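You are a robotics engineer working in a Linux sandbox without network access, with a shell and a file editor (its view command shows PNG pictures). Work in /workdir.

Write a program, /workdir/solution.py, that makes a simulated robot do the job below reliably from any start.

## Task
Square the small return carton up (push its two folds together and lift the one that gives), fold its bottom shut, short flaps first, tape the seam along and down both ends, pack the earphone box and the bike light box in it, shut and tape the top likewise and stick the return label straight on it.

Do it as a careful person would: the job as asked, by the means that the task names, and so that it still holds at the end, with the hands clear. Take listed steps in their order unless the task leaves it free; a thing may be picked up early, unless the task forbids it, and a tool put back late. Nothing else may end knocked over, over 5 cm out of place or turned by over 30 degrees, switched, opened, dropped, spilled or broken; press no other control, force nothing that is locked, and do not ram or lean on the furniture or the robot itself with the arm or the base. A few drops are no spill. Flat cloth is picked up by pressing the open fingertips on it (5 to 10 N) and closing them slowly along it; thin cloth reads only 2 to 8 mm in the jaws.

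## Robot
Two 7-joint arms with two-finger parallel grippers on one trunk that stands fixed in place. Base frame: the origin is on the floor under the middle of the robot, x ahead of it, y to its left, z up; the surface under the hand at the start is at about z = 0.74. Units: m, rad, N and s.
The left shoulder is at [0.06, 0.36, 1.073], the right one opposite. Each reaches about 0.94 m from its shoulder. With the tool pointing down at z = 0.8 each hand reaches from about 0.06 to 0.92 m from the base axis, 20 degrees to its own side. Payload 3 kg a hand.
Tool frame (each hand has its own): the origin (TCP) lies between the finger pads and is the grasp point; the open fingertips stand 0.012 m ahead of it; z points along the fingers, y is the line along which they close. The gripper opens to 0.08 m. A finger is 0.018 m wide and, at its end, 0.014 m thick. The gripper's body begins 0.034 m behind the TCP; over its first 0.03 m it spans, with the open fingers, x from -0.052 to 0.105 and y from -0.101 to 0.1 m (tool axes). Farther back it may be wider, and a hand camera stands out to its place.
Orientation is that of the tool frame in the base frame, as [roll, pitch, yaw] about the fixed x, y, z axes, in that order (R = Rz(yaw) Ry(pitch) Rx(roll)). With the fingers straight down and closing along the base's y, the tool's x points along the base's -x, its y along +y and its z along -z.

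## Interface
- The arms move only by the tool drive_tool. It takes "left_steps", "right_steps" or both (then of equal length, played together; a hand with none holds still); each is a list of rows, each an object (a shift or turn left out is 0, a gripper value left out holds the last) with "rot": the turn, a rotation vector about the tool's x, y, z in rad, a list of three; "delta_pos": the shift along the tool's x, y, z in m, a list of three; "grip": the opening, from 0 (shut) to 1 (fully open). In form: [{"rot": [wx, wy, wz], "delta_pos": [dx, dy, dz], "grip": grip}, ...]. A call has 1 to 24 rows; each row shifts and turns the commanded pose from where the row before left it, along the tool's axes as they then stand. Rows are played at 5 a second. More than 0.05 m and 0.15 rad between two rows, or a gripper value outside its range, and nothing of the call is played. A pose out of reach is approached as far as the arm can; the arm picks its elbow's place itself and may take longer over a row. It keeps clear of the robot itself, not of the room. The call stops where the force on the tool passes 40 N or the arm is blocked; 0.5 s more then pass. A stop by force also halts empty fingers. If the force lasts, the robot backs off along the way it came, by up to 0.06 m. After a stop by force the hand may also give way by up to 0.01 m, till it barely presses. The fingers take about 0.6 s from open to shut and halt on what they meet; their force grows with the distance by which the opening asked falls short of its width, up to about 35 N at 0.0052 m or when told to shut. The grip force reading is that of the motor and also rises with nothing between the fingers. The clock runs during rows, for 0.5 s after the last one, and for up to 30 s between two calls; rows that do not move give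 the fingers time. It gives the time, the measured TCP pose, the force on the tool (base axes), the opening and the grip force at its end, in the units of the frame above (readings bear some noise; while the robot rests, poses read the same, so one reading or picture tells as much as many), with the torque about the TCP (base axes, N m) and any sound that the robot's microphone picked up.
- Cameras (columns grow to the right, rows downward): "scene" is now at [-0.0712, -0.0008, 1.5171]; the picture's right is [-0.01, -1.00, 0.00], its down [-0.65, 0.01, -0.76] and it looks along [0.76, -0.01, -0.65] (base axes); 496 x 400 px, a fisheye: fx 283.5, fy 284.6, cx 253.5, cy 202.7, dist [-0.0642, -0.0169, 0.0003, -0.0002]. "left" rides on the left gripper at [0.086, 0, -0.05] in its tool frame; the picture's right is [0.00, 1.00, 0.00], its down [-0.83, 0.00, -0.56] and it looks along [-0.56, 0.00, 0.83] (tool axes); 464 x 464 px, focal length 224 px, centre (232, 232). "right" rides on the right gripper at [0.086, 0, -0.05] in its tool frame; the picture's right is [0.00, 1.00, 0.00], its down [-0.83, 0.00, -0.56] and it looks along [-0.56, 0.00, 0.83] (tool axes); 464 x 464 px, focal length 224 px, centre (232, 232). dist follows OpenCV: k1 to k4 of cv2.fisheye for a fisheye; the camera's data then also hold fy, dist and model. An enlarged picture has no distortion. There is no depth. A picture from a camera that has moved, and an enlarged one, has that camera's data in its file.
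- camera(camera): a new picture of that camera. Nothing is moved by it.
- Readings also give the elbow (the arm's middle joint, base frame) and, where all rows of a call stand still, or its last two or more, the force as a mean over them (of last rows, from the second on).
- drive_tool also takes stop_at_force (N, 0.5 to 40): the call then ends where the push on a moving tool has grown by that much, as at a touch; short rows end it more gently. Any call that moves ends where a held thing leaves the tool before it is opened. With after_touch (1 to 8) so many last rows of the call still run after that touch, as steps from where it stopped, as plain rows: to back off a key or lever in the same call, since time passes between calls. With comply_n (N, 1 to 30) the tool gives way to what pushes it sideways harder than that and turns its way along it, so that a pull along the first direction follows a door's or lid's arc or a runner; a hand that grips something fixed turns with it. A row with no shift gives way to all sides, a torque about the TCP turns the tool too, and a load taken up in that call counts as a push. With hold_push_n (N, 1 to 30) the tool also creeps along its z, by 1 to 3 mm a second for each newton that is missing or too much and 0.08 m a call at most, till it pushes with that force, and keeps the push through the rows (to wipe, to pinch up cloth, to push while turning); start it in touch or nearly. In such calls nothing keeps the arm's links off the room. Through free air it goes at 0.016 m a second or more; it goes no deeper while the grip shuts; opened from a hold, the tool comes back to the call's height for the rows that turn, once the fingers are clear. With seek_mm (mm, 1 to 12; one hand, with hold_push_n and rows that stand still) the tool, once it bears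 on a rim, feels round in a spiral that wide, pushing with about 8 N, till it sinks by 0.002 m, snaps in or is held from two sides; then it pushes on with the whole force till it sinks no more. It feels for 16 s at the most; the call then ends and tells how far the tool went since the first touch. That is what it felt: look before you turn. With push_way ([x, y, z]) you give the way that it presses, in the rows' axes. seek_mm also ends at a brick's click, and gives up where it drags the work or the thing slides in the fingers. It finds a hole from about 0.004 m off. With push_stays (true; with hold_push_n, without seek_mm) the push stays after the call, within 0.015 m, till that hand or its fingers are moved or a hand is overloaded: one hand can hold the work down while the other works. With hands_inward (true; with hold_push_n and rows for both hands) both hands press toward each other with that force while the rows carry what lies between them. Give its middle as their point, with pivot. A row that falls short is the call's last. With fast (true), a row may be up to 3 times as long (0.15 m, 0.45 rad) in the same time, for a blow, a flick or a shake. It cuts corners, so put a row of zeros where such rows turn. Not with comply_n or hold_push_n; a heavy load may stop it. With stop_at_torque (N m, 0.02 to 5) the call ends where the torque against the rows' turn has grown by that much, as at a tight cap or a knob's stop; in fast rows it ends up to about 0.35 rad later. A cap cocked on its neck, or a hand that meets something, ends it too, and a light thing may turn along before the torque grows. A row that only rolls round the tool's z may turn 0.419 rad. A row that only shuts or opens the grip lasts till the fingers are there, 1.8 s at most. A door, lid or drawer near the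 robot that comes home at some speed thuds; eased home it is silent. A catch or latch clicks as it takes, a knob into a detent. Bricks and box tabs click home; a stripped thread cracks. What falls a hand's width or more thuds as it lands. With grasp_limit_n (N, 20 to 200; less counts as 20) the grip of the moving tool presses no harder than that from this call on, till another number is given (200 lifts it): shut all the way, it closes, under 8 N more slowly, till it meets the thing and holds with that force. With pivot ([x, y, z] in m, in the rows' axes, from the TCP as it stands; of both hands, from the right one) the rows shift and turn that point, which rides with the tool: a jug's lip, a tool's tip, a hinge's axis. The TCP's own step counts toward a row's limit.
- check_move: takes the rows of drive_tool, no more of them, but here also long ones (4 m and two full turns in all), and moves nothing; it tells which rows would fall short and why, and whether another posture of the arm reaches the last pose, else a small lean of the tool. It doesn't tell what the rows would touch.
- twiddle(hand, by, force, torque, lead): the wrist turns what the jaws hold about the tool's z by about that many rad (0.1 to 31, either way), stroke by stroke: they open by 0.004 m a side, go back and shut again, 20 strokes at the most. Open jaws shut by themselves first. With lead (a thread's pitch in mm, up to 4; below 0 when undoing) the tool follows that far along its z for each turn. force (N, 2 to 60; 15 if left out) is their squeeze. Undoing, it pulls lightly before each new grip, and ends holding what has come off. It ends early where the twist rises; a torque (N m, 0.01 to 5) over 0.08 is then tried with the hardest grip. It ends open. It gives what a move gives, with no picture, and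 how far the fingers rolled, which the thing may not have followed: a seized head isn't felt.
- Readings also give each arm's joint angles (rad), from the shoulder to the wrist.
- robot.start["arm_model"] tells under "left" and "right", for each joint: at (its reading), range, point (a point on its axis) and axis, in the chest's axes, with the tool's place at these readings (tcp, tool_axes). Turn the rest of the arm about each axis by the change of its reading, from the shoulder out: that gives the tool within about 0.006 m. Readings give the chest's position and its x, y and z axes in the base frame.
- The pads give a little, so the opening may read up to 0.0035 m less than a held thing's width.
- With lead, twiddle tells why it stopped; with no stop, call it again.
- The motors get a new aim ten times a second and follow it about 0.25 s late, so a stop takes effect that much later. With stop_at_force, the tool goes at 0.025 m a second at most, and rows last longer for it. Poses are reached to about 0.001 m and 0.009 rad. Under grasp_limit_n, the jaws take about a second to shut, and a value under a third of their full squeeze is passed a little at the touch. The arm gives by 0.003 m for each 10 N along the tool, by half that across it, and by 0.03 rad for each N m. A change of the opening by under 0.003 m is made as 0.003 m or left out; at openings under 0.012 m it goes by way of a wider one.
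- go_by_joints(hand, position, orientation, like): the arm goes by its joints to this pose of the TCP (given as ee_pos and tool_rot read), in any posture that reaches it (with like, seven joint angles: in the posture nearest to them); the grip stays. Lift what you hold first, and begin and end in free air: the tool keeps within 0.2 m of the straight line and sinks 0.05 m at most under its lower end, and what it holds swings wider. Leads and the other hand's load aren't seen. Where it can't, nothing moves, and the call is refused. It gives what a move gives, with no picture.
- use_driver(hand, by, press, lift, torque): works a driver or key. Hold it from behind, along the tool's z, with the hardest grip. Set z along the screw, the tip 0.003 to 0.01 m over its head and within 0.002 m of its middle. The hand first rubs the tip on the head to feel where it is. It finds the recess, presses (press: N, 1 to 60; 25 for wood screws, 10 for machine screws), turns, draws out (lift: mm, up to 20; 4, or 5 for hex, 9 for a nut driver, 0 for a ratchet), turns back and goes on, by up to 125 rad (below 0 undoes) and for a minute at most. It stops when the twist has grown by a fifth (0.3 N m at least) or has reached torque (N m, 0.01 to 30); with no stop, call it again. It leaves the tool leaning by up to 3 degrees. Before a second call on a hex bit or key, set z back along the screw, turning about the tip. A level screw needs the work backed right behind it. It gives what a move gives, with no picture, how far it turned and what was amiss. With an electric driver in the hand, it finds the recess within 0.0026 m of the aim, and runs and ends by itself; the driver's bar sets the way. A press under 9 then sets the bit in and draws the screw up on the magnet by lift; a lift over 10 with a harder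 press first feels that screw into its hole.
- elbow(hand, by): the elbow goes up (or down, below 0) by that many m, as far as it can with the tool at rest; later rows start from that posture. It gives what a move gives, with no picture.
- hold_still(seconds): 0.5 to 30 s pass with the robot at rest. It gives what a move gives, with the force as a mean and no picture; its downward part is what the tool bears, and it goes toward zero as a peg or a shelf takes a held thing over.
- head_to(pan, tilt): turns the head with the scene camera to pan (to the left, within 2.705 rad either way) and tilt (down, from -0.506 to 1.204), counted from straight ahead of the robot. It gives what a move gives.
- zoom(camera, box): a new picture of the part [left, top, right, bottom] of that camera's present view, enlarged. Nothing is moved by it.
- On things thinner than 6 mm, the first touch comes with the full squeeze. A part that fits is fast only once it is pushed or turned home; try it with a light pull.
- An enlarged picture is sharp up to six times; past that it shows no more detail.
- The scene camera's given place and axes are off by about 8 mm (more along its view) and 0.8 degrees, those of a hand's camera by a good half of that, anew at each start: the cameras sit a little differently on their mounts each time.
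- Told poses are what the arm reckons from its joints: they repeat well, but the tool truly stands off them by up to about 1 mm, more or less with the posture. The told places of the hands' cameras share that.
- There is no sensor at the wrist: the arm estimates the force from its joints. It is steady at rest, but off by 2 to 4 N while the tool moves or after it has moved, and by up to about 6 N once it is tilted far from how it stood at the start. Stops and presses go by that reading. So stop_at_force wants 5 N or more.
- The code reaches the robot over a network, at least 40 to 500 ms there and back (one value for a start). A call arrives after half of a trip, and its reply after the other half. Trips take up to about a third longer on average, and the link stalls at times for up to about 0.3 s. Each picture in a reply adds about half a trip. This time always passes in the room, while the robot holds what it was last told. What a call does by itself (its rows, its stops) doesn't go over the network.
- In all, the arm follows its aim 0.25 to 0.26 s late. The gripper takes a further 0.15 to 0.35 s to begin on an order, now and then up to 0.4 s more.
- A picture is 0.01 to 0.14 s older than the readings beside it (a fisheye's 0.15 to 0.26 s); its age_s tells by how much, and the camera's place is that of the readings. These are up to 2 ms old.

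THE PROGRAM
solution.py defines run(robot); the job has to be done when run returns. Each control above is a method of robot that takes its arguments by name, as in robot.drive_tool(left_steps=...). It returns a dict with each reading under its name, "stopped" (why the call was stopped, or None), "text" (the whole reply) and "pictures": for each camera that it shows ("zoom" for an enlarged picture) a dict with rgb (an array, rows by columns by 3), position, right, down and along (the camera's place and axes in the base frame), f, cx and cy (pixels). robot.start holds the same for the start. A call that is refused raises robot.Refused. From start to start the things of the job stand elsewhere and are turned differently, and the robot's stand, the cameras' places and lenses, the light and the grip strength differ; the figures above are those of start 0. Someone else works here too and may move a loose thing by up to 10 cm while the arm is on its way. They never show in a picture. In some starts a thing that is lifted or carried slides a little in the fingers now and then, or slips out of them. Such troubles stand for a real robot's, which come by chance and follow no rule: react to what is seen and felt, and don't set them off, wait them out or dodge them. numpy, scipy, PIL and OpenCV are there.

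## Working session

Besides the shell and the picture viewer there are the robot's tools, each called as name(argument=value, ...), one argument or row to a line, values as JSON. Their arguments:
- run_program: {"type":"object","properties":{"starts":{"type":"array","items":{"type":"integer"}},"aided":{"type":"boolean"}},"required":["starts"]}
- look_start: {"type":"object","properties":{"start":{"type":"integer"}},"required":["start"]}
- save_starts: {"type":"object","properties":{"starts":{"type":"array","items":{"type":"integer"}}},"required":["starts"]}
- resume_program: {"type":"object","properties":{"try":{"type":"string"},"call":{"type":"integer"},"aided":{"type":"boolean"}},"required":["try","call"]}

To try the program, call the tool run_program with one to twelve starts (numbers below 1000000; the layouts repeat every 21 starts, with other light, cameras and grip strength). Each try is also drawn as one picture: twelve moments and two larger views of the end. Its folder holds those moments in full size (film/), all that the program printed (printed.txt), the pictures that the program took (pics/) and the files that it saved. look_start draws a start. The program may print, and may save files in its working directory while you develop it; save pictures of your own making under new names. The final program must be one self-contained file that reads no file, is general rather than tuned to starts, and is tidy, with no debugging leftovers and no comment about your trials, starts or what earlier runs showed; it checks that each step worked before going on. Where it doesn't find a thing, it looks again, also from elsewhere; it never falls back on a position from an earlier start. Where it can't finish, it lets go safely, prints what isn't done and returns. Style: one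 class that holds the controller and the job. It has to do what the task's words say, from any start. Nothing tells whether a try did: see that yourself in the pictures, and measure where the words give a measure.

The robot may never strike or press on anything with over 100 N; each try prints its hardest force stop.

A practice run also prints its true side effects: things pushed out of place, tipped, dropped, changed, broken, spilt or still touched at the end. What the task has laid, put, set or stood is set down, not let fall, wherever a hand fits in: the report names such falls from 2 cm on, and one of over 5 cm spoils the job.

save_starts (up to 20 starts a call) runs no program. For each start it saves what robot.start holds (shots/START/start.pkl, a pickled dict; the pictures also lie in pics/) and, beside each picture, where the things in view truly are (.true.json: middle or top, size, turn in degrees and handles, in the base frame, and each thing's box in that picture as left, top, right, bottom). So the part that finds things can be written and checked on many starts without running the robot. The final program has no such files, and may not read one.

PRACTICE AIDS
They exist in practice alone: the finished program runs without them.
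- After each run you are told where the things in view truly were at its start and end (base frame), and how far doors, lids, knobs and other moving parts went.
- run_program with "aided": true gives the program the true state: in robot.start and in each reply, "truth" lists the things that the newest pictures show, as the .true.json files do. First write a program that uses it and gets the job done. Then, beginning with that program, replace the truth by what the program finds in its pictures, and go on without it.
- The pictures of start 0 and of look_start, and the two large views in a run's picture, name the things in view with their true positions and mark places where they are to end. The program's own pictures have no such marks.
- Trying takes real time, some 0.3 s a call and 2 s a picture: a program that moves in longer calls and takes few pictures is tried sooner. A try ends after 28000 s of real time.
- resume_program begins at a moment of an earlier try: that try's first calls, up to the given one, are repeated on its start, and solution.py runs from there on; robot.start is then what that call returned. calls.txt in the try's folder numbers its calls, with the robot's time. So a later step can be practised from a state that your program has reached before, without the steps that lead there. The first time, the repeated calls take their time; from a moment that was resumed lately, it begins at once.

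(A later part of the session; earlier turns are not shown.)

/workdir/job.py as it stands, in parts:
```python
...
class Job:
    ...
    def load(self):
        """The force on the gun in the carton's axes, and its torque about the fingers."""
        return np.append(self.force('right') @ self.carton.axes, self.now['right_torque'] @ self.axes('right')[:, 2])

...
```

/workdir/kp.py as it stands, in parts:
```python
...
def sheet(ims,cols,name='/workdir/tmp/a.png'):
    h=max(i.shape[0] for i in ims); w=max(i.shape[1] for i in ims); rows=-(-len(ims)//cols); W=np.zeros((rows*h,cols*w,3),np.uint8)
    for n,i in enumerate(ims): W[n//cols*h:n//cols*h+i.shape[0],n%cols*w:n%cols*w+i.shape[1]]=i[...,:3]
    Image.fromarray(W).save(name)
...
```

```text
truly, parts that move: small return carton back bottom flap turns from 90 (shut) to 0 (open) degrees: 0 at the start, -3 to 90.3 on the way, 90 at the end; small return carton back wall turns from 90 (shut) to 0 (open) degrees: 178 at the start, 45 to 178 on the way, 92.1 at the end; small return carton back top flap turns from 90 (shut) to 0 (open) degrees: 0 at the start, -52.3 to 90.3 on the way, 89.9 at the end; small return carton front bottom flap turns from 90 (shut) to 0 (open) degrees: 0 at the start, -2.2 to 90.3 on the way, 90 at the end; small return carton left bottom flap turns from 90 (shut) to 0 (open) degrees: 0 at the start, -0.1 to 120.6 on the way, 89.7 at the end; small return carton left wall turns from 90 (shut) to 0 (open) degrees: 2 at the start, 2 to 135 on the way, 87.9 at the end; small return carton front top flap turns from 90 (shut) to 0 (open) degrees: 0 at the start, -53 to 90.3 on the way, 90 at the end; small return carton left top flap turns from 90 (shut) to 0 (open) degrees: 0 at the start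, -0.2 to 117.6 on the way, 89.7 at the end
Mishap: stopped in row 4 (right hand): the held thing left the tool; the commanded pose is now the measured one
The carton is packed, taped and labelled.

start 901234: the program ran to its end; ended at 1393 s after 653 calls; force stops 4, the hardest at 40 N; side effects: none; picture: runs/095_start901234/film.png
truly, at the start (base frame, m): earphone box middle [0.667, 0.403, 0.757], turned 8.0 degrees; small return carton inside top [0.653, 0.105, 0.818], turned -90.0 degrees; bike light box middle [0.888, 0.081, 0.76], turned 125.0 degrees; return label middle [0.738, -0.425, 0.815], turned -90.0 degrees; small return carton left bottom flap middle [0.613, 0.14, 0.748], turned to 0.0 degrees (shut 90.0, open 0.0); small return carton front bottom flap middle [0.609, 0.105, 0.742], turned to 0.0 degrees (shut 90.0, open 0.0); small return carton back bottom flap middle [0.609, -0.045, 0.751], turned to 0.0 degrees (shut 90.0, open 0.0); small return carton left wall middle [0.695, 0.14, 0.748], turned to 2.0 degrees (shut 90.0, open 0.0); small return carton back wall middle [0.695, -0.045, 0.751], turned to 178.0 degrees (shut 90.0, open 0.0); red tape gun middle [0.719, -0.262, 0.769], turned 0.0 degrees; small return carton left top flap middle [0.777, 0.14, 0.748], turned to 0.0 degrees (shut 90.0, open 0.0); small return carton front top flap middle [0.781, 0.105, 0.742], turned to 0.0 degrees (shut 90.0, open 0.0); small return carton back top flap middle [0.781, -0.045, 0.751], turned to 0.0 degrees (shut 90.0, open 0.0); label feeder middle [0.771, -0.425, 0.777], turned -90.0 degrees
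truly, at the end (base frame, m): small return carton middle [0.658, 0.08, 0.79], turned -21.0 degrees; return label middle [0.643, 0.045, 0.84], turned -110.0 degrees; small return carton left top flap middle [0.565, 0.035, 0.834], turned to 89.7 degrees (shut 90.0, open 0.0); small return carton front top flap middle [0.644, 0.044, 0.838], turned to 90.0 degrees (shut 90.0, open 0.0); small return carton back top flap middle [0.622, -0.03, 0.838], turned to 90.0 degrees (shut 90.0, open 0.0); small return carton left wall middle [0.528, 0.047, 0.79], turned to 87.9 degrees (shut 90.0, open 0.0)
truly, parts that move: small return carton left bottom flap turns from 90 (shut) to 0 (open) degrees: 0 at the start, 0 to 118.6 on the way, 89.7 at the end; small return carton front bottom flap turns from 90 (shut) to 0 (open) degrees: 0 at the start, -6.4 to 90.3 on the way, 89.9 at the end; small return carton back bottom flap turns from 90 (shut) to 0 (open) degrees: 0 at the start, -8.3 to 90.3 on the way, 89.9 at the end; small return carton left wall turns from 90 (shut) to 0 (open) degrees: 2 at the start, 2 to 135 on the way, 87.9 at the end; small return carton back wall turns from 90 (shut) to 0 (open) degrees: 178 at the start, 45 to 178 on the way, 92.1 at the end; small return carton left top flap turns from 90 (shut) to 0 (open) degrees: 0 at the start, -0.2 to 116.6 on the way, 89.7 at the end; small return carton front top flap turns from 90 (shut) to 0 (open) degrees: 0 at the start, -51 to 90.2 on the way, 90 at the end; small return carton back top flap turns from 90 (shut) to 0 (open) degrees: 0 at the start, -53.1 to 90.3 on the way, 90 at the end
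Mishap: stopped in row 14 (right hand): the force on the tool passed its limit at 40 N (the readings are from after the stop); the commanded pose is now the measured one
Mishap: stopped in row 5 (left hand): the force on the tool passed its limit at 40 N (the readings are from after the stop); the commanded pose is now the measured one
Mishap: stopped in row 5 (left hand): the force on the tool passed its limit at 40 N (the readings are from after the stop); the commanded pose is now the measured one
Mishap: stopped in row 5 (left hand): the force on the tool passed its limit at 40 N (the readings are from after the stop); the commanded pose is now the measured one
The carton is packed, taped and labelled.
```

```bash
cd /workdir && cmp solution.py tmp/final_093.py && echo same && python3 proof.py 095 0 12 && python3 -c "
from PIL import Image
print(Image.open('tmp/a.png').size)"; cat proof.py
```

```text
same
(980, 1680)
import sys; sys.path.insert(0,'/workdir')
from kp import *
import json
S=140
def tile(f,box,txt):
    im=np.asarray(Image.open(f).convert('RGB'))[box[1]:box[3],box[0]:box[2]]
    im=(255*(im/max(np.percentile(im,99),1)).clip(0,1)**.7).astype(np.uint8)
    im=cv2.resize(im,(S,S),interpolation=cv2.INTER_AREA).copy(); cv2.putText(im,txt,(3,13),0,.42,(255,255,0),1); return im
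ims=[]
for d in sorted(glob.glob(f'/workdir/runs/{sys.argv[1]}_start*'),key=lambda d:int(d.split('start')[1]))[int(sys.argv[2]):int(sys.argv[3])]:
    s=d.split('start')[1]; P={}; fs=sorted(glob.glob(d+'/pics/*.png'),key=lambda f:int(os.path.basename(f).split('_')[0]))
    for f in fs:
        if 'scene' in f: continue
        j=json.load(open(f[:-3]+'json')); x,y,z=j['position']; a=j['along']
        if 'right' in f and y>-.12:
            for nm,rim in (('bot',.912),('top',.8395)):
                if abs(z-rim-.1517)<.009 and a[0]<-.05 and a[2]<-.97: P[nm+' far']=f
                if abs(z-rim-.12)<.009 and a[0]>.4 and x<.47: P[nm+' near']=f
        if 'left' in f and abs(z-1.041)<.01 and a[1]<-.15 and y<.25:
            P['in']=f
            im=np.asarray(Image.open(f).convert('RGB'),np.float32)[150:300,150:310]
            if (tint(im,'earphone box')>.3).mean()>.04 and 'in1' not in P: P['in1']=f
        if 'right' in f and abs(z-1.184)<.012 and 'in' not in P and a[2]>-.7: P['bot']=f if 'bot far' not in P or 'bot' not in P else P['bot']
    P['end']=fs[-1]
    for k in ('bot far','bot near','in1','in','top far','top near','end'):
        box=(132,110,332,310) if k=='end' else (132,200,332,400) if 'far' in k else (112,110,352,350)
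        ims.append(tile(P[k],box,s+' '+k) if k in P else np.zeros((S,S,3),np.uint8))
sheet(ims,7)
```

View /workdir/tmp/a.png

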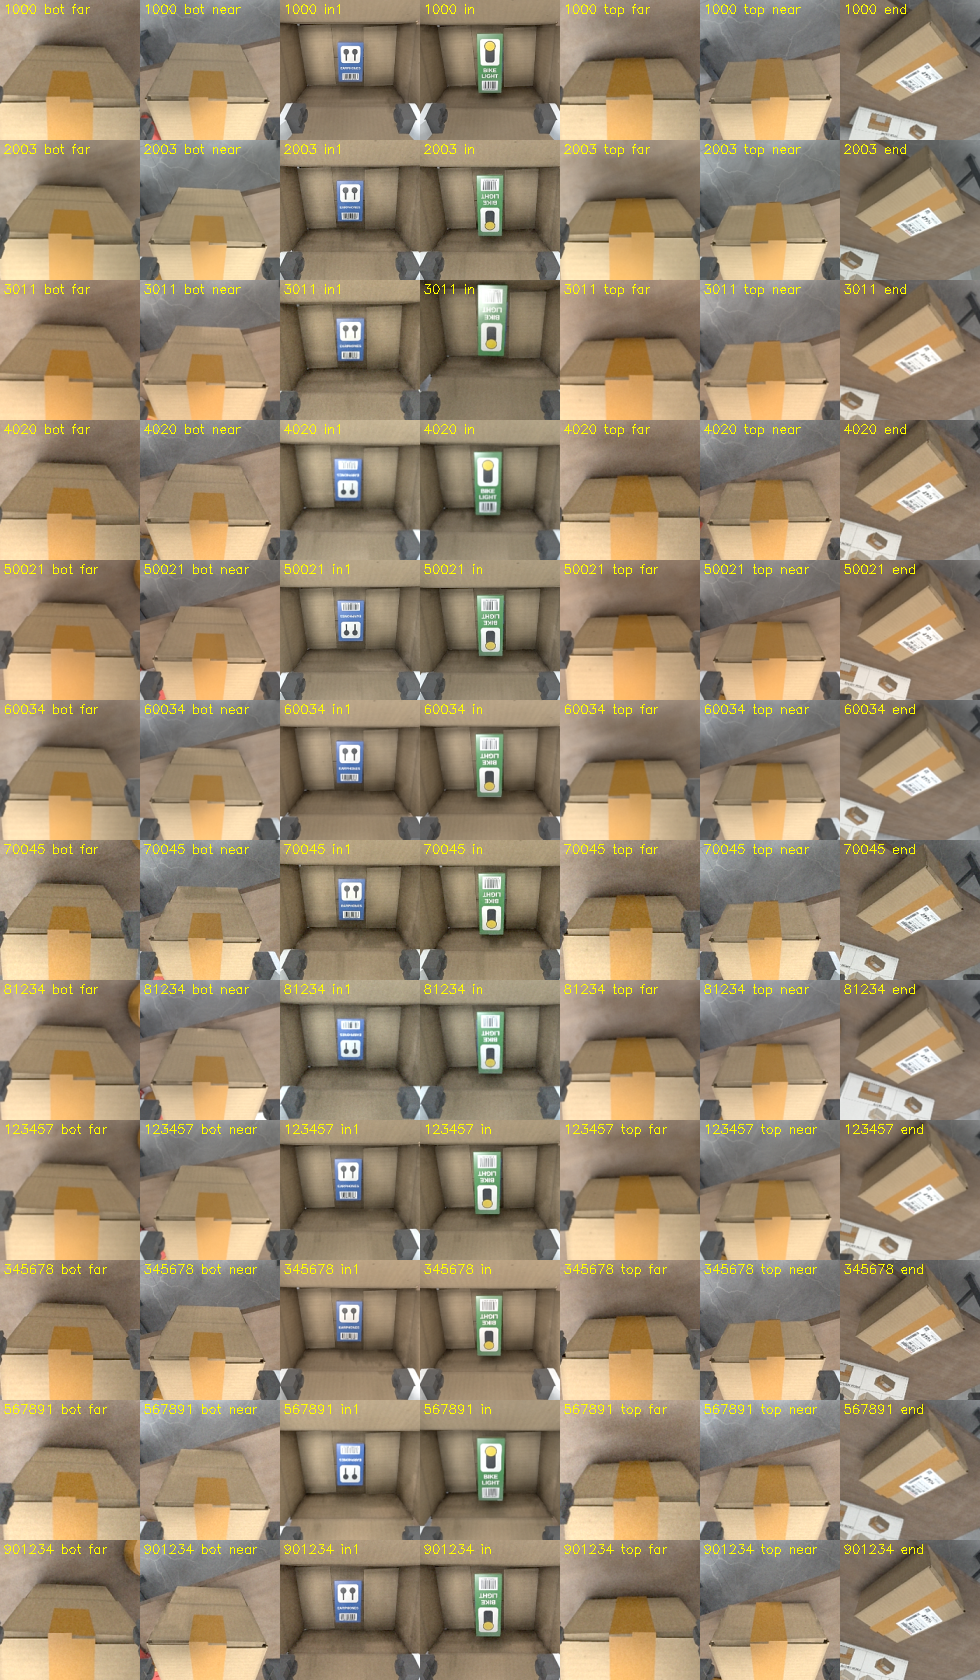

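```bash
cd /workdir && ls runs/095_start901234 && cat runs/095_start901234/printed.txt | tail -20 && wc -l runs/095_start901234/calls.txt && grep -n -i "stop\|force" runs/095_start901234/calls.txt | cut -c1-220 | head -40; tail -45 runs/095_start901234/calls.txt | cut -c1-200; echo; cat runs/095_start3011/printed.txt | tail
```

```text
calls.txt
film
film.png
pics
printed.txt
solution.py
Mishap: stopped in row 14 (right hand): the force on the tool passed its limit at 40 N (the readings are from after the stop); the commanded pose is now the measured one
Mishap: stopped in row 5 (left hand): the force on the tool passed its limit at 40 N (the readings are from after the stop); the commanded pose is now the measured one
Mishap: stopped in row 5 (left hand): the force on the tool passed its limit at 40 N (the readings are from after the stop); the commanded pose is now the measured one
Mishap: stopped in row 5 (left hand): the force on the tool passed its limit at 40 N (the readings are from after the stop); the commanded pose is now the measured one
The carton is packed, taped and labelled.
653 runs/095_start901234/calls.txt
609 1300.1 s drive_tool
610 1304.2 s go_by_joints
611 1305.3 s hold_still
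612 1305.3 s camera
613 1308.0 s drive_tool
614 1309.4 s drive_tool
615 1312.9 s drive_tool
616 1317.5 s drive_tool
617 1321.6 s drive_tool
618 1325.0 s go_by_joints
619 1326.4 s drive_tool
620 1330.0 s drive_tool
621 1333.5 s drive_tool
622 1338.7 s drive_tool
623 1342.4 s drive_tool
624 1344.0 s drive_tool
625 1346.7 s drive_tool
626 1348.8 s drive_tool
627 1350.8 s go_by_joints
628 1352.4 s drive_tool
629 1355.5 s drive_tool
630 1358.3 s drive_tool
631 1358.3 s camera
632 1358.4 s camera
633 1361.9 s drive_tool
634 1364.2 s drive_tool
635 1365.4 s drive_tool
636 1366.3 s drive_tool
637 1368.7 s drive_tool
638 1369.8 s drive_tool
639 1370.6 s drive_tool
640 1373.0 s drive_tool
641 1374.1 s drive_tool
642 1374.8 s drive_tool
643 1377.2 s drive_tool
644 1378.3 s drive_tool
645 1381.2 s drive_tool
646 1383.1 s go_by_joints
647 1384.8 s go_by_joints
648 1387.5 s drive_tool
649 1387.6 s camera
650 1387.7 s camera
651 1390.3 s drive_tool
652 1391.1 s go_by_joints
653 1392.6 s go_by_joints

The carton is packed, taped and labelled.
```

```bash
cd /workdir && wc solution.py && grep -n "    def \|^def \|^class " solution.py | cut -c1-140
```

```text
 1708 10150 88409 solution.py
47:def vec(*values):
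51:def up(height):
55:def sin(degrees):
59:def cos(degrees):
63:def turning(rotation_vector):
67:def rx(degrees):
71:def ry(degrees):
75:def rz(degrees):
79:def wrap(angle, period=360.0, middle=0.0):
83:def down(camera_side, tilt=0.0):
88:def bearing(hand, x, y):
93:def stretch(hand, x, y):
98:def pressing(hand, point, camera_side, upright_reach=0.76):
105:def frame(x, y, yaw, z=0.0):
113:def between(start, goal, share):
117:def close(one, other, distance, angle):
123:def block(xs, ys, zs):
127:def prism(plan, *levels):
131:def circle(x, y, radius):
135:def span(half, middle=0.0):
139:def placed(solids, x, y, yaw, z=0.0):
144:def sleeve(shear, lower, upper):
157:def carton_shape(stance, flaps):
159:    def shape(x, y, yaw, shear=0.0):
170:def slab_shape(half_length, half_width, *levels):
174:def handle_solid():
178:def gun_shape(x, y, yaw):
183:def gun_parts(rest, x=0.0, y=0.0, yaw=0.0):
193:def model(kind):
205:def project(picture, points):
210:def sample(image, pixels):
215:def colours(picture, points):
219:def cover(picture, solids):
227:def grid(z, step):
232:def tint(rgb, kind):
239:def likeness(picture, kind):
247:def share_like(picture, kind, points, least=0.5):
252:def outline(picture, solids, piece):
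272:def edges(picture, like, pixels, normals, chords, step):
287:def fit(views, guess, spread, reaches, piece):
315:def spots(pictures, kind, shape, z, period, leftmost=1.0):
335:def match_fallen_gun(picture):
344:    def middle(mask):
348:    def expected(rest, place):
353:    def overlap(rest, place):
357:    def match(rest, guess):
367:class Job:
370:    def __init__(self, robot):
391:    def position(self, hand):
394:    def axes(self, hand):
397:    def force(self, hand):
400:    def opening(self, hand):
403:    def lag(self, hand):
407:    def note(self, reply):
412:    def plan(self, paths, step, turn):
436:    def move(self, left=None, right=None, step=0.04, turn=0.14, rest=0, slack=0.01, **options):
465:    def go(self, hand, *ways, **options):
468:    def both(self, *ways, **options):
472:    def shift(self, hand, by, **options):
475:    def jump(self, hand, pose, like):
488:    def raise_elbow(self):
492:    def grip(self, hand, opening, limit=None):
496:    def wait(self, seconds):
500:    def parked(hand):
503:    def is_parked(self, hand):
506:    def park(self, *hands):
523:    def withdraw(self, hand):
533:    def let_go(self):
535:        def set_down():
546:    def attempt(self, action, *args):
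559:    def rim(self):
562:    def picture(self, hand):
572:    def calibrate_by_pads(self, hand):
577:        def shape(*shift):
580:        def like(rgb):
588:    def calibrate_by_carton(self, pictures):
590:        def view(picture, first):
591:            def shape(x, y, yaw, *turns):
602:    def see(self, kind, hand):
626:    def search(self, kind):
638:    def approach(self, kind, hover):
653:    def view_carton(self, azimuth):
665:    def match_carton(self, pictures, states):
669:        def match(state, guess, favour):
674:        def places(state, shear):
683:    def find_carton(self, *states):
697:    def survey(self):
718:    def squaring_place(self):
721:    def work_place(self):
726:    def box_row(self):
729:    def at(self, x, y, z, axes, opening=None):
736:    def box_grip(name, box, tilt):
745:    def draw_box_nearer(self, name):
747:        def on_top(box, height):
751:        def hover(box):
764:    def take_box(self, name, tilt=None):
766:        def hover(box):
783:    def put_box_aside(self, name, height, tilt):
797:    def move_box(self, name):
801:    def set_aside(self, name, nearest):
812:    def clear_work_area(self):
818:    def slide_flat(self):
822:        def hands(place, height):
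833:    def push_folds_together(self):
839:        def base(angle):
842:        def right(angle, gap=0.0, height=0.0):
846:        def left(angle, gap=0.0, height=0.0):
851:        def hands(angle, gap=None, height=0.0):
874:    def square_up(self):
884:    def lift_tube(self):
890:        def held(place, pitch=0.0, lift=0.0, back=0.0):
912:    def stand_bottom_up(self):
922:    def tow(self):
926:        def on_flap(place, lift=0.0, opening=None):
939:    def push_round(self, angle):
946:        def hands(turn, gap, lift=0.0):
959:    def slide_carton(self, goal):
964:        def hands(place, gap, lift=0.0):
976:    def hold_flaps_down(self, x):
981:    def drag_carton(self, distance):
989:    def bring_to_work_place(self, distance=0.02, angle=4):
1008:    def turn_round(self):
1019:    def fold_short_flaps(self):
1021:        def hands(out, tip, opening, twist=0.0):
1041:    def fold_long_flaps(self):
1043:        def pinch(angle, x, lift=0.0):
1046:        def hold(tip):
1049:        def sweep(angle, gap=0.0, lift=0.0):
1080:    def bend_flaps(self, action, goal, *partly):
1090:    def fold_shut(self):
1098:    def gun_crowding(self, gun):
1105:    def on_handle(gun, height=0.0, opening=None):
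1109:    def find_gun(self):
1111:        def hover(gun):
1119:    def grip_gun(self):
1137:    def let_gun_go(self):
1142:    def straighten_gun(self):
1147:    def measure_gun_slide(self):
1151:        def shape(slide, pivot, along):
1159:    def with_gun(self, p, axes, opening=None):
1166:    def gun_axes(turn):
1172:    def gun_raising(self, gun):
1183:    def take_gun(self):
1192:    def lay_gun_down(self):
1205:    def reach_over(self, pose, side):
1210:    def draw_gun_by_head(self):
1221:    def topple_gun(self):
1235:    def drag_gun(self, goal):
1246:        def on_roll(place, height):
1258:    def turn_gun_over(self):
1262:        def on_end(height):
1265:        def over_head(angle, lift=0.0):
1278:    def tidy_gun(self):
1314:    def roller(self, x, z, slant, y=0.0):
1319:    def steadying(self, x, y, z, lean):
1324:    def steady_carton(self):
1328:    def load(self):
1332:    def roll(self, stops, inward, push, depth, tries):
1338:        def pose(stop, deep):
1341:        def missing():
1367:    def tape_far_end(self, first):
1379:    def tape_along(self, stops, depth):
1385:    def tape_near_end(self, depth):
1399:    def carrying(self, x, y, z):
1403:    def leave_carton(self):
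1408:    def break_off(self):
1416:    def lay_strip(self):
1447:    def seam_shows_tape(self):
1452:    def view_end(self, way):
1457:    def end_shows_tape(self, end):
1459:        def wall(y):
1467:    def tape_seam(self):
1489:    def flip(self):
1494:        def clamp(place, turn, middle, gap):
1520:    def turn_upright(self):
1531:    def spread_long_flaps(self):
1533:        def hands(angle, gap=0.0, lift=0.0):
1548:    def in_carton(self, height):
1552:    def put_box_in(self, name):
1564:    def is_inside(self, name):
1570:    def pack(self):
1589:    def scooping(label, x, z, opening):
1594:    def holding_tab(self, label, angle, opening, lift=0.0):
1600:    def take_label(self):
1604:        def hover(label):
1612:        def raising(angle, opening, back=0.0):
1623:    def label_place(self):
1626:    def stick_label(self):
1628:        def pin(y, z):
1644:    def press_label(self, label):
1651:    def see_label_on_carton(self):
1660:    def lay_label(self):
1671:    def label_carton(self):
1687:    def steps(self):
1694:    def run(self):
1707:def run(robot):
```

```bash
cd /workdir && sed -n 405,560p solution.py && sed -n 1545,1708p solution.py
```

```text
        return self.position(hand) - self.aim[hand][0]

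    def note(self, reply):
        self.now = reply
        self.heard += ' '.join(line for line in reply['text'].splitlines() if line.startswith('heard'))
        return reply

    def plan(self, paths, step, turn):
        """Cuts way points (position, axes, opening) into rows that sink slowly; also gives the aim after each row."""
        rows, aims = {hand: [] for hand in paths}, {hand: [] for hand in paths}
        last = {hand: self.aim[hand] for hand in paths}
        for k in range(max(len(path) for path in paths.values())):
            legs, count = {}, 1
            for hand, path in paths.items():
                p, axes, opening = (tuple(path[min(k, len(path) - 1)]) + (None, None))[:3]
                shift = p - last[hand][0]
                spin = np.zeros(3) if axes is None else Rotation.from_matrix(last[hand][1].T @ axes).as_rotvec()
                legs[hand] = shift, spin, opening
                needed = max(np.linalg.norm(shift) / step, np.linalg.norm(spin) / turn, -shift[2] / 0.015)
                count = max(count, int(np.ceil(needed - 1e-6)))
            for hand, (shift, spin, opening) in legs.items():
                for _ in range(count):
                    p, axes = last[hand]
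                    row = {'delta_pos': (axes.T @ shift / count).tolist(), 'rot': (spin / count).tolist()}
                    if opening is not None:
                        row['grip'] = float(np.clip(opening / 0.08, 0, 1))
                    last[hand] = p + shift / count, axes @ Rotation.from_rotvec(spin / count).as_matrix()
                    rows[hand].append(row)
                    aims[hand].append((*last[hand], opening))
        return rows, aims

    def move(self, left=None, right=None, step=0.04, turn=0.14, rest=0, slack=0.01, **options):
        """Moves one hand or both through way points. A stop is trouble, and so is ending over slack short; where an arm
        falls only a little short on the way, it goes on."""
        paths = {hand: way if isinstance(way, list) else [way] for hand, way in zip(HANDS, (left, right)) if way is not None}
        rows, aims = self.plan(paths, step, turn)
        count = len(next(iter(rows.values())))
        size = int(np.ceil((count + rest) / np.ceil((count + rest) / 24)))
        for first in range(0, count + rest, size):
            steps = {hand + '_steps': (rows[hand] + [{'delta_pos': [0.0, 0.0, 0.0]}] * rest)[first:first + size] for hand in paths}
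            resting = {hand: (self.position(hand), self.axes(hand)) for hand in HANDS if hand not in paths}
            reply = self.note(self.robot.drive_tool(**steps, **options))
            short = dict(re.findall(r'(left|right) hand out of reach\D*(\d+)', reply['text']))
            played = min(count, first + min(map(int, short.values()), default=size))
            for hand in paths:
                arrived = not reply['stopped'] and hand not in short
                self.aim[hand] = aims[hand][played - 1][:2] if arrived else (self.position(hand), self.axes(hand))
            if reply['stopped']:
                self.aim.update(resting)
                if 'left the tool' in reply['stopped']:
                    self.carried = None
                raise Trouble(reply['stopped'])
            if short:
                here, end = (max(np.linalg.norm(self.aim[hand][0] - aims[hand][k][0]) for hand in paths) for k in (played - 1, -1))
                if played < count and here < 0.02:
                    self.move(*[aims[hand][played:] if hand in paths else None for hand in HANDS], step, turn, rest, slack, **options)
                elif end > slack:
                    raise Trouble('the %s hand cannot reach its aim' % min(short))
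                return

    def go(self, hand, *ways, **options):
        self.move(**{hand: list(ways)}, **options)

    def both(self, *ways, **options):
        """Moves both hands through way points, each given as a pose for either hand."""
        self.move(**{hand: [way[hand] for way in ways] for hand in HANDS}, **options)

    def shift(self, hand, by, **options):
        self.go(hand, (self.aim[hand][0] + by,), **options)

    def jump(self, hand, pose, like):
        """Goes to a pose by the joints, in the posture nearest to the given one."""
        turn = Rotation.from_matrix(pose[1] @ ry(1e-3)).as_euler('xyz')
        try:
            reply = self.robot.go_by_joints(hand=hand, position=pose[0].tolist(), orientation=turn.tolist(), like=list(like))
        except self.robot.Refused:
            self.go(hand, pose[:2], step=0.03, turn=0.08)
            return
        self.note(reply)
        self.aim[hand] = (self.position(hand), self.axes(hand)) if reply['stopped'] else pose[:2]
        if reply['stopped']:
            raise Trouble(reply['stopped'])

    def raise_elbow(self):
        """Keeps the right elbow from swinging out toward the wall."""
        self.note(self.robot.elbow(hand='right', by=0.15))

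    def grip(self, hand, opening, limit=None):
        options = {} if limit is None else {'grasp_limit_n': limit}
        self.note(self.robot.drive_tool(**{hand + '_steps': [{'grip': opening / 0.08}]}, **options))

    def wait(self, seconds):
        self.note(self.robot.hold_still(seconds=seconds))

    @staticmethod
    def parked(hand):
        return vec(0.5, 0.3 * SIDE[hand], 1.16), down(180)

    def is_parked(self, hand):
        return np.linalg.norm(self.aim[hand][0] - self.parked(hand)[0]) < 0.002

    def park(self, *hands):
        """Takes hands up and out of the way, and their arms into the usual posture. The right arm goes the last part
        by its joints, which keeps its elbow off the wall."""
        paths = {}
        for hand in hands:
            (x, y, z), (p, axes) = self.aim[hand][0], self.parked(hand)
            last = p + vec(0.08 * (hand == 'right'), 0, 0), axes
            twist = abs(vec(*self.now[hand + '_joint angles']) - HOME[hand])
            wound_up = twist[6] > 2.4 or hand == 'right' and twist[2] > 0.15
            if not self.is_parked(hand):
                paths[hand] = [(vec(min(x, 0.74), y, max(z, self.rim + 0.11, 0.95)),)] + [last] * (not wound_up)
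        if paths:
            self.move(**paths, slack=1.0)
        for hand in hands:
            if not self.is_parked(hand) or abs(self.now[hand + '_joint angles'][2] - HOME[hand][2]) > 0.15:
                self.jump(hand, self.parked(hand), HOME[hand])

    def withdraw(self, hand):
        """Opens a hand a little, draws it back along its fingers and parks it."""
        if self.is_parked(hand):
            return
        p, axes = self.aim[hand]
        back = p - 0.06 * axes[:, 2]
        self.grip(hand, min(0.08, self.opening(hand) + 0.03))
        self.go(hand, (back,), (vec(back[0], back[1], max(back[2], 1.06)),), step=0.025, slack=1.0)
        self.jump(hand, self.parked(hand), HOME[hand])

    def let_go(self):
        """After a mishap: sets down what a hand still carries and frees both hands."""
        def set_down():
            if self.carried and self.opening(self.carried.hand) > 0.015:
                self.carried.set_down()

        for remedy in [set_down] * 2 + [lambda hand=hand: self.withdraw(hand) for hand in HANDS * 2]:
            try:
                remedy()
            except self.mishaps as mishap:
                print('While letting go:', mishap)
        self.carried = None

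    def attempt(self, action, *args):
        """Does something and tells whether it went without a mishap."""
        try:
            action(*args)
        except self.mishaps as mishap:
            print('Mishap:', mishap)
            self.let_go()
            return False
        return True

    # ---------------------------------------------------------------- looking

    @property
    def rim(self):
        return RIMS[self.stance]
        self.both(hands(15, 0.01), step=0.01)
        self.both(hands(15, 0.01, 0.08))

    def in_carton(self, height):
        """The left hand's pose over the middle of the carton, leaning so that its camera clears the rim."""
        return self.at(0, 0.001, height, down(90, PACKING_TILT))

    def put_box_in(self, name):
        """Takes a box and sets it down in the middle of the carton, on what lies there."""
        reach, height = self.take_box(name, PACKING_TILT)
        x, y, _ = self.aim['left'][0]
        self.go('left', (vec(0.32 + x / 2, y, 0.98), down(90, PACKING_TILT)), self.in_carton(0.14), step=0.03)
        self.go('left', self.in_carton(0.05), step=0.02, rest=2)
        self.go('left', self.in_carton(TABLE + CARD + sum(self.packed.values()) + reach + 0.005 - self.rim), step=0.008, rest=2)
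        self.carried = None
        self.grip('left', 0.075)
        self.go('left', self.in_carton(0.13), step=0.015)
        self.packed[name] = height

    def is_inside(self, name):
        self.go('left', self.in_carton(0.13), rest=2)
        floor = self.carton.point(block(np.arange(-0.1, 0.1, 0.005), np.arange(-0.07, 0.07, 0.005), (TABLE + 0.05,)))
        share = share_like(self.picture('left'), name, floor, 0.3)
        return share > 0.035

    def pack(self):
        self.bring_to_work_place(0.03, 7)
        self.bend_flaps(self.spread_long_flaps, SPREAD, SPREAD)
        for name in BOXES:
            for _ in range(6):
                self.set_aside(name, 0.25)
                self.attempt(self.put_box_in, name)
                inside = self.is_inside(name)
                self.find_carton()
                if inside:
                    self.packed.setdefault(name, BOXES[name][2])
                    break
                self.packed.pop(name, None)
            else:
                raise Trouble('the %s cannot be packed' % name)

    # ---------------------------------------------------------------- the label

    @staticmethod
    def scooping(label, x, z, opening):
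        """The right hand leaning over a label, with the edge of its lower fingertip at a point along and above it."""
        axes = down(270) @ rx(90 - LABEL_PITCH)
        return label.pose(vec(x, 0, z) - axes @ vec(0, opening / 2, TIP), axes, opening)

    def holding_tab(self, label, angle, opening, lift=0.0):
        """The grip on the raised tab while the rest of the label stands on its far end at an angle."""
        body = 2 * LABEL_HALF[0] - LABEL_TAB
        return self.scooping(label, LABEL_HALF[0] - body * cos(angle) - 0.01 * cos(LABEL_PITCH),
                             body * sin(angle) + 0.01 * sin(LABEL_PITCH) + lift, opening)

    def take_label(self):
        """Raises the tab that overhangs the feeder with one finger, pinches it and peels the label off."""
        wide = 0.06

        def hover(label):
            outward = bearing('right', label.x - 0.14, label.y)
            wrist = np.clip((label.yaw - outward) / 12, -1.2, 1.2)
            self.grip('right', wide)
            self.jump('right', self.scooping(label, -0.09, 0.06, wide),
                      [np.radians(outward), 0.5, 0.0, 2.1, wrist, 0.2, -1.57 - 1.4 * wrist])
            self.wait(0.5)

        def raising(angle, opening, back=0.0):
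            edge = vec(LABEL_TAB - LABEL_HALF[0] - 0.028 * cos(angle) - back, 0.028 * sin(angle))
            return self.scooping(label, *(edge + 0.019 * vec(cos(LABEL_PITCH), -sin(LABEL_PITCH))), opening)

        label = self.approach('label', hover)
        self.go('right', self.scooping(label, -0.064, 0.005, wide), raising(-10, wide, 0.009), step=0.01)
        self.go('right', raising(-10, wide), step=0.004, rest=1)
        self.go('right', *[raising(angle, wide) for angle in range(-5, LABEL_PITCH + 1, 5)], rest=1)
        self.go('right', *[raising(LABEL_PITCH, width) for width in np.linspace(wide, 0, 16)], rest=4, grasp_limit_n=200)
        self.go('right', *[self.scooping(label, x, z, 0) for x, z in ((-0.035, 0.025), (-0.05, 0.06), (-0.08, 0.16))], step=0.01)

    def label_place(self):
        return frame(*self.carton.point(vec(0, HALF_W / 2, 0))[:2], self.carton.yaw, self.rim + CARD)

    def stick_label(self):
        """Lays the label on the front flap, far end first; the left hand pins it while the right lets go."""
        def pin(y, z):
            return self.steadying(0.042, y, z, 54)

        self.take_label()
        place = self.label_place()
        self.jump('right', self.holding_tab(place, LABEL_PITCH + 5, 0, 0.06), [0.7, 0.5, 0.0, 1.9, -0.9, 0.55, 0.1])
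        self.go('right', self.holding_tab(place, LABEL_PITCH + 5, 0, 0.01), step=0.02)
        self.go('right', *[self.holding_tab(place, angle, 0) for angle in range(LABEL_PITCH + 5, -1, -5)], step=0.005, rest=2)
        self.go('left', pin(0.17, 0.1), pin(0.12, 0.015))
        self.go('left', pin(0.063, 0.012), pin(0.063, -0.007), step=0.006, rest=2)
        self.go('right', *[self.holding_tab(place, 0, width) for width in (0.012, 0.02)], rest=3)
        self.shift('right', place.axes @ vec(-0.035, 0, 0.003), step=0.004, rest=2)
        self.shift('right', place.axes @ vec(-0.035, -0.03, 0.08), step=0.015)
        self.jump('right', self.parked('right'), HOME['right'])
        self.go('left', pin(0.07, 0.04), step=0.01)

    def press_label(self, label):
        """Presses the label on with the fingertips, from its far end to its tab."""
        for x in (0.035, 0.005, -0.025, -0.04):
            self.go('left', label.pose(vec(x, 0, 0.035), down(180), 0.025))
            self.go('left', label.pose(vec(x, 0, TIP - 0.005), down(180)), step=0.006, rest=4)
            self.go('left', label.pose(vec(x, 0, 0.035), down(180)), step=0.01)

    def see_label_on_carton(self):
        """Looks at the carton and gives the label's place on its front flap, or None."""
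        self.find_carton()
        place = self.label_place()
        shape = slab_shape(*LABEL_HALF, self.rim + CARD + 0.001)
        views = [(picture, likeness(picture, 'label'), shape) for picture in self.pictures]
        values, quality = fit(views, (place.x, place.y, place.yaw), (0.01, 0.01, 6), (0.02, 0.012, 0.008, 0.005, 0.004), 0.008)
        return frame(*values, place.origin[2]) if quality > 0.4 else None

    def lay_label(self):
        """Sees to it that the label lies on the carton, and gives its place."""
        for _ in range(3):
            self.bring_to_work_place(0.02, 7)
            self.search('label')
            self.attempt(self.stick_label)
            label = self.see_label_on_carton()
            if label:
                return label
        raise Trouble('the label cannot be stuck on')

    def label_carton(self):
        if not self.front_is_left:
            self.turn_round()
        label = self.lay_label()
        for _ in range(4):
            pressed = self.attempt(self.press_label, label)
            label = self.see_label_on_carton()
            if not label or not close(label, self.label_place(), 0.02, 8):
                raise Trouble('the label does not sit straight')
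            if pressed:
                self.park(*HANDS)
                return
        raise Trouble('the label cannot be pressed on')

    # ---------------------------------------------------------------- the job

    def steps(self):
        return [('find the things', self.survey), ('clear the work area', self.clear_work_area),
                ('square the carton', self.square_up), ('stand it bottom up', self.stand_bottom_up),
                ('fold the bottom', self.fold_shut), ('tape the bottom', self.tape_seam),
                ('turn it upright', self.turn_upright), ('pack the boxes', self.pack),
                ('fold the top', self.fold_shut), ('tape the top', self.tape_seam), ('stick the label on', self.label_carton)]

    def run(self):
        steps = self.steps()
        for done, (_, step) in enumerate(steps):
            try:
                step()
            except Exception as mishap:
                self.let_go()
                print('Stopped:', mishap)
                print('Not done:', ', '.join(name for name, _ in steps[done:]))
                return
        print('The carton is packed, taped and labelled.')


def run(robot):
    Job(robot).run()
```

```bash
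cd /workdir && python3 - <<'E'
import sys; sys.path.insert(0,'/workdir')
from kp import *
import json
ims=[]
d='/workdir/runs/095_start3011'
fs=sorted(glob.glob(d+'/pics/*left*.png'),key=lambda f:int(os.path.basename(f).split('_')[0]))
for f in fs:
    j=json.load(open(f[:-3]+'json')); x,y,z=j['position']; a=j['along']
    if abs(z-1.041)<.01 and a[1]<-.15 and y<.25:
        print(f,np.round(j['position'],3),np.round(a,2)); ims.append(np.asarray(Image.open(f).convert('RGB')))
d='/workdir/runs/095_start901234'
fs=sorted(glob.glob(d+'/pics/*.png'),key=lambda f:int(os.path.basename(f).split('_')[0]))
for f in fs[-4:]:
    print(f); ims.append(np.asarray(Image.open(f).convert('RGB')))
sheet(ims,3)
E
```

```text
/workdir/runs/095_start3011/pics/310_left.png [0.7 0.1 1. ] [-0.1 -0.3 -0.9]
/workdir/runs/095_start3011/pics/336_left.png [0.7 0.1 1. ] [-0.1 -0.3 -0.9]
/workdir/runs/095_start901234/pics/691_left.png
/workdir/runs/095_start901234/pics/692_right.png
/workdir/runs/095_start901234/pics/709_left.png
/workdir/runs/095_start901234/pics/710_right.png
```

View /workdir/tmp/a.png

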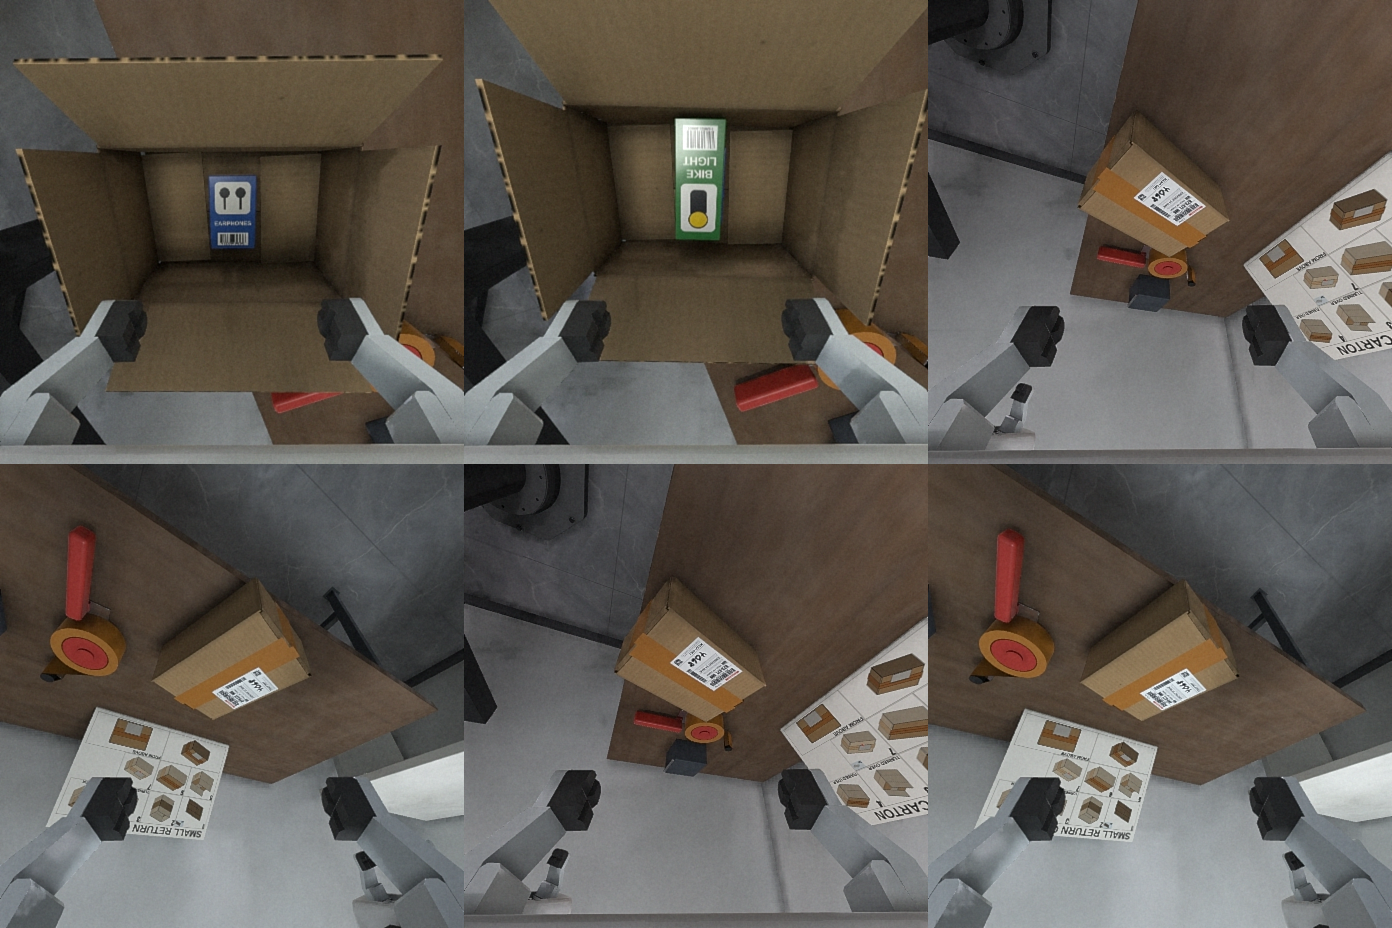

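```bash
cd /workdir && sed -n 1015,1097p solution.py && sed -n 1486,1546p solution.py && for s in 901234 4020 2003; do tail -1 runs/095_start$s/calls.txt; done; cat runs/094_start73/printed.txt runs/095_start4020/printed.txt
```

```text
        self.bring_to_work_place()

    # ---------------------------------------------------------------- folding

    def fold_short_flaps(self):
        """Pinches both short flaps to true the carton, then pushes them in past level till their creases keep the fold."""
        def hands(out, tip, opening, twist=0.0):
            far_lean = -np.interp(out, [0.002, 0.024, 0.038], [15, 21, 25]) - np.interp(tip, [0.06, 0.09], [0, 8])
            return {hand: self.at(end * (HALF_L + out), y, tip + TIP - 0.004, down(twist - 90, lean), opening)
                    for hand, end, y, lean in (('left', -1, -0.002, 0), ('right', 1, 0.0076, far_lean))}

        self.both(hands(0.002, 0.12, 0.05))
        self.both(hands(0.002, 0.058, 0.05), step=0.02)
        self.both(hands(0.002, 0.058, 0.0, 1.0), rest=6, grasp_limit_n=200)
        self.both(hands(0.002, 0.058, 0.012, 1.0), rest=3)
        self.both(hands(0.002, 0.092, 0.012), hands(0.036, 0.092, 0.012), hands(0.04, 0.048, 0.012), step=0.02)
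        self.both(*[hands(0.04 - 0.014 * k, 0.048 - 0.016 * k, 0.012 + 0.068 * k) for k in np.linspace(0, 1, 12)], rest=2)
        self.both(hands(0.026, 0.02, 0.08), hands(0.024, 0.0, 0.08), step=0.005, rest=2)
        self.both(hands(0.024, -0.012, 0.08), step=0.004, rest=2)
        self.wait(7)
        given = all(self.lag(hand)[2] < 0.009 for hand in HANDS)
        self.both(hands(0.024, 0.03, 0.08), step=0.012)
        self.both(hands(0.024, 0.12, 0.08))
        if not given:
            raise Trouble('a short flap has jammed')

    def fold_long_flaps(self):
        """The left hand holds the short flaps while the right turns one long flap in; then it sweeps the other."""
        def pinch(angle, x, lift=0.0):
            return self.at(*(vec(x, -HALF_W, lift) + rx(-angle) @ vec(0, -CARD / 2, 0.052)), rx(-angle) @ down(0, 90))

        def hold(tip):
            return self.at(0, -0.013, tip + 0.0145, down(-90, 25), 0.08)

        def sweep(angle, gap=0.0, lift=0.0):
            r = np.interp(angle, [0, 90], [0.056, 0.035])
            y = HALF_W - r * sin(angle) + (CARD + gap) * cos(angle) - 0.04
            y = max(y, HALF_W - FLAP * sin(angle) + CARD + gap - 0.04) if angle < 0 else y
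            return self.at(-0.005, y, r * cos(angle) + (CARD + gap) * sin(angle) + TIP + lift, down(180), 0.08)

        left_angle, right_angle = self.flaps[:2]
        short_flaps_loose = right_angle <= 0
        self.move(left=hold(0.12), right=(self.carton.point(vec(-0.1, -0.25, 1.08)), down(200), 0.05))
        self.jump('right', pinch(right_angle, -0.19, 0.06), [1.15, 0.33, -0.3, 2.33, -1.88, 1.31, -0.43])
        self.move(left=hold(0.03 if short_flaps_loose else 0.12), right=pinch(right_angle, -0.16), step=0.025)
        self.move(left=hold(-0.001 if short_flaps_loose else 0.12), right=pinch(right_angle, -0.098), step=0.01, rest=1)
        self.grip('right', 0.0, limit=200)
        if abs(self.opening('right') - CARD) > 0.0025:
            raise Trouble('the long flap is not between the fingers')
        if short_flaps_loose:
            self.go('right', *[pinch(angle, -0.098) for angle in np.arange(right_angle, 46, 4)], rest=1)
            p, axes, _ = hold(0)
            self.go('left', (p - 0.03 * axes[:, 2],), step=0.01)
            self.shift('left', up(0.1))
        self.move(left=sweep(left_angle, 0.018, 0.07), right=pinch(65, -0.098))
        self.go('left', sweep(left_angle, 0.018), step=0.025)
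        self.go('left', *[sweep(angle) for angle in np.arange(left_angle, 66, 5)], step=0.01, rest=1)
        self.grip('right', 0.012)
        self.go('right', pinch(65, -0.17), step=0.015)
        self.go('left', sweep(80), sweep(90, -0.008), step=0.004, rest=2)
        self.shift('right', vec(-0.04, -0.12, 0.08))
        self.jump('right', (vec(0.52, -0.3, 1.05), down(180)), HOME['right'])
        self.wait(2)
        self.shift('left', up(0.05), step=0.012)

    def bend_flaps(self, action, goal, *partly):
        """Works on the flaps until they are seen to rest at the given angles."""
        for _ in range(3):
            before = self.flaps
            possible = (goal, before, *partly) if self.attempt(action) else (before, *partly)
            self.find_carton(*[(self.stance, flaps) for flaps in dict.fromkeys(possible)])
            if self.flaps == goal:
                return
        raise Trouble('the flaps do not stay as they are bent')

    def fold_shut(self):
        self.bring_to_work_place(0.016, 7)
        long_flap = self.flaps[0]
        self.bend_flaps(self.fold_short_flaps, (long_flap, long_flap, SHORT_FOLD, SHORT_FOLD))
        self.bend_flaps(self.fold_long_flaps, FOLDED, FOLDED, (long_flap, *FOLDED[1:]))

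    # ---------------------------------------------------------------- the tape gun


    # ---------------------------------------------------------------- turning over and packing

    def flip(self):
        """Clamps the long walls between the fingertips of both hands and turns the carton end over end."""
        start, goal = self.carton, self.work_place()
        low, high, squeeze = TABLE + FLAP + WALL / 2, 0.925, -0.005

        def clamp(place, turn, middle, gap):
            slope = np.interp(turn, [0, 60, 120, 180], [12, 0, 0, -12])
            poses = {}
            for hand in HANDS:
                axes = down(90 * SIDE[hand], slope - 90)
                tip = vec(0, SIDE[hand] * (HALF_W + CARD + gap + 0.009 * abs(sin(slope))), -0.016)
                poses[hand] = place.pose(up(middle) + ry(turn) @ (tip - TIP * axes[:, 2]), ry(turn) @ axes, 0.08)
            return poses

        self.both({hand: self.at(0, 0.2 * SIDE[hand], 0.12, down(90 * SIDE[hand], -25), 0.08) for hand in HANDS})
        self.both(clamp(start, 0, low + 0.13, 0.05), clamp(start, 0, low, 0.012))
        self.both(clamp(start, 0, low, squeeze), step=0.003, rest=2)
        if (self.lag('left') - self.lag('right')) @ start.axes[:, 1] < 0.005:
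            raise Trouble('the carton is not between the hands')
        self.both(clamp(start, 0, low + 0.015, squeeze), clamp(goal, 0, high, squeeze), step=0.012, rest=2)
        for turns in (range(5, 91, 5), range(95, 181, 5)):
            self.both(*[clamp(goal, turn, high, squeeze) for turn in turns], rest=2)
        low = TABLE + CARD + WALL / 2
        self.both(clamp(goal, 180, low + 0.015, squeeze), step=0.015)
        self.both(clamp(goal, 180, low, squeeze), step=0.004, rest=2)
        self.carton = goal
        self.both(clamp(goal, 180, low, 0.015), step=0.005)
        self.both(clamp(goal, 180, low + 0.04, 0.03), clamp(goal, 180, 1.04, 0.1))
        for hand in HANDS:
            self.jump(hand, self.parked(hand), HOME[hand])

    def turn_upright(self):
        for _ in range(3):
            self.bring_to_work_place(0.02, 6)
            self.attempt(self.flip)
            self.find_carton()
            if not self.seam_shows_tape():
                self.stance, self.flaps = 'upright', OPEN
                self.find_carton()
                return
        raise Trouble('the carton cannot be turned upright')

    def spread_long_flaps(self):
        """Bends both long flaps outward so that a hand fits into the carton."""
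        def hands(angle, gap=0.0, lift=0.0):
            poses = {}
            for hand in HANDS:
                axes = down(90 * SIDE[hand], -25)
                edge = vec(0, SIDE[hand] * (HALF_W + 0.058 * sin(angle) - gap), 0.058 * cos(angle) + lift)
                poses[hand] = self.at(*(edge - axes @ vec(0.009, 0, TIP)), axes, 0.05)
            return poses

        self.both(hands(0, 0.018, 0.08))
        self.both(hands(0, 0.018), step=0.02)
        self.both(*[hands(angle, np.interp(angle, [0, 25], [0.008, 0])) for angle in range(0, 56, 5)], rest=2)
        self.wait(6)
        self.both(hands(15, 0.01), step=0.01)
        self.both(hands(15, 0.01, 0.08))
653 1392.6 s go_by_joints
540 1105.1 s go_by_joints
457 1010.3 s go_by_joints
Mishap: stopped in row 12 (left hand): the force on the tool passed its limit at 40 N (the readings are from after the stop); the commanded pose is now the measured one
The carton is packed, taped and labelled.
Mishap: stopped in row 10 (right hand): the held thing left the tool; the commanded pose is now the measured one
Mishap: stopped in row 8 (right hand): the force on the tool passed its limit at 40 N (the readings are from after the stop); the commanded pose is now the measured one
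The carton is packed, taped and labelled.
```

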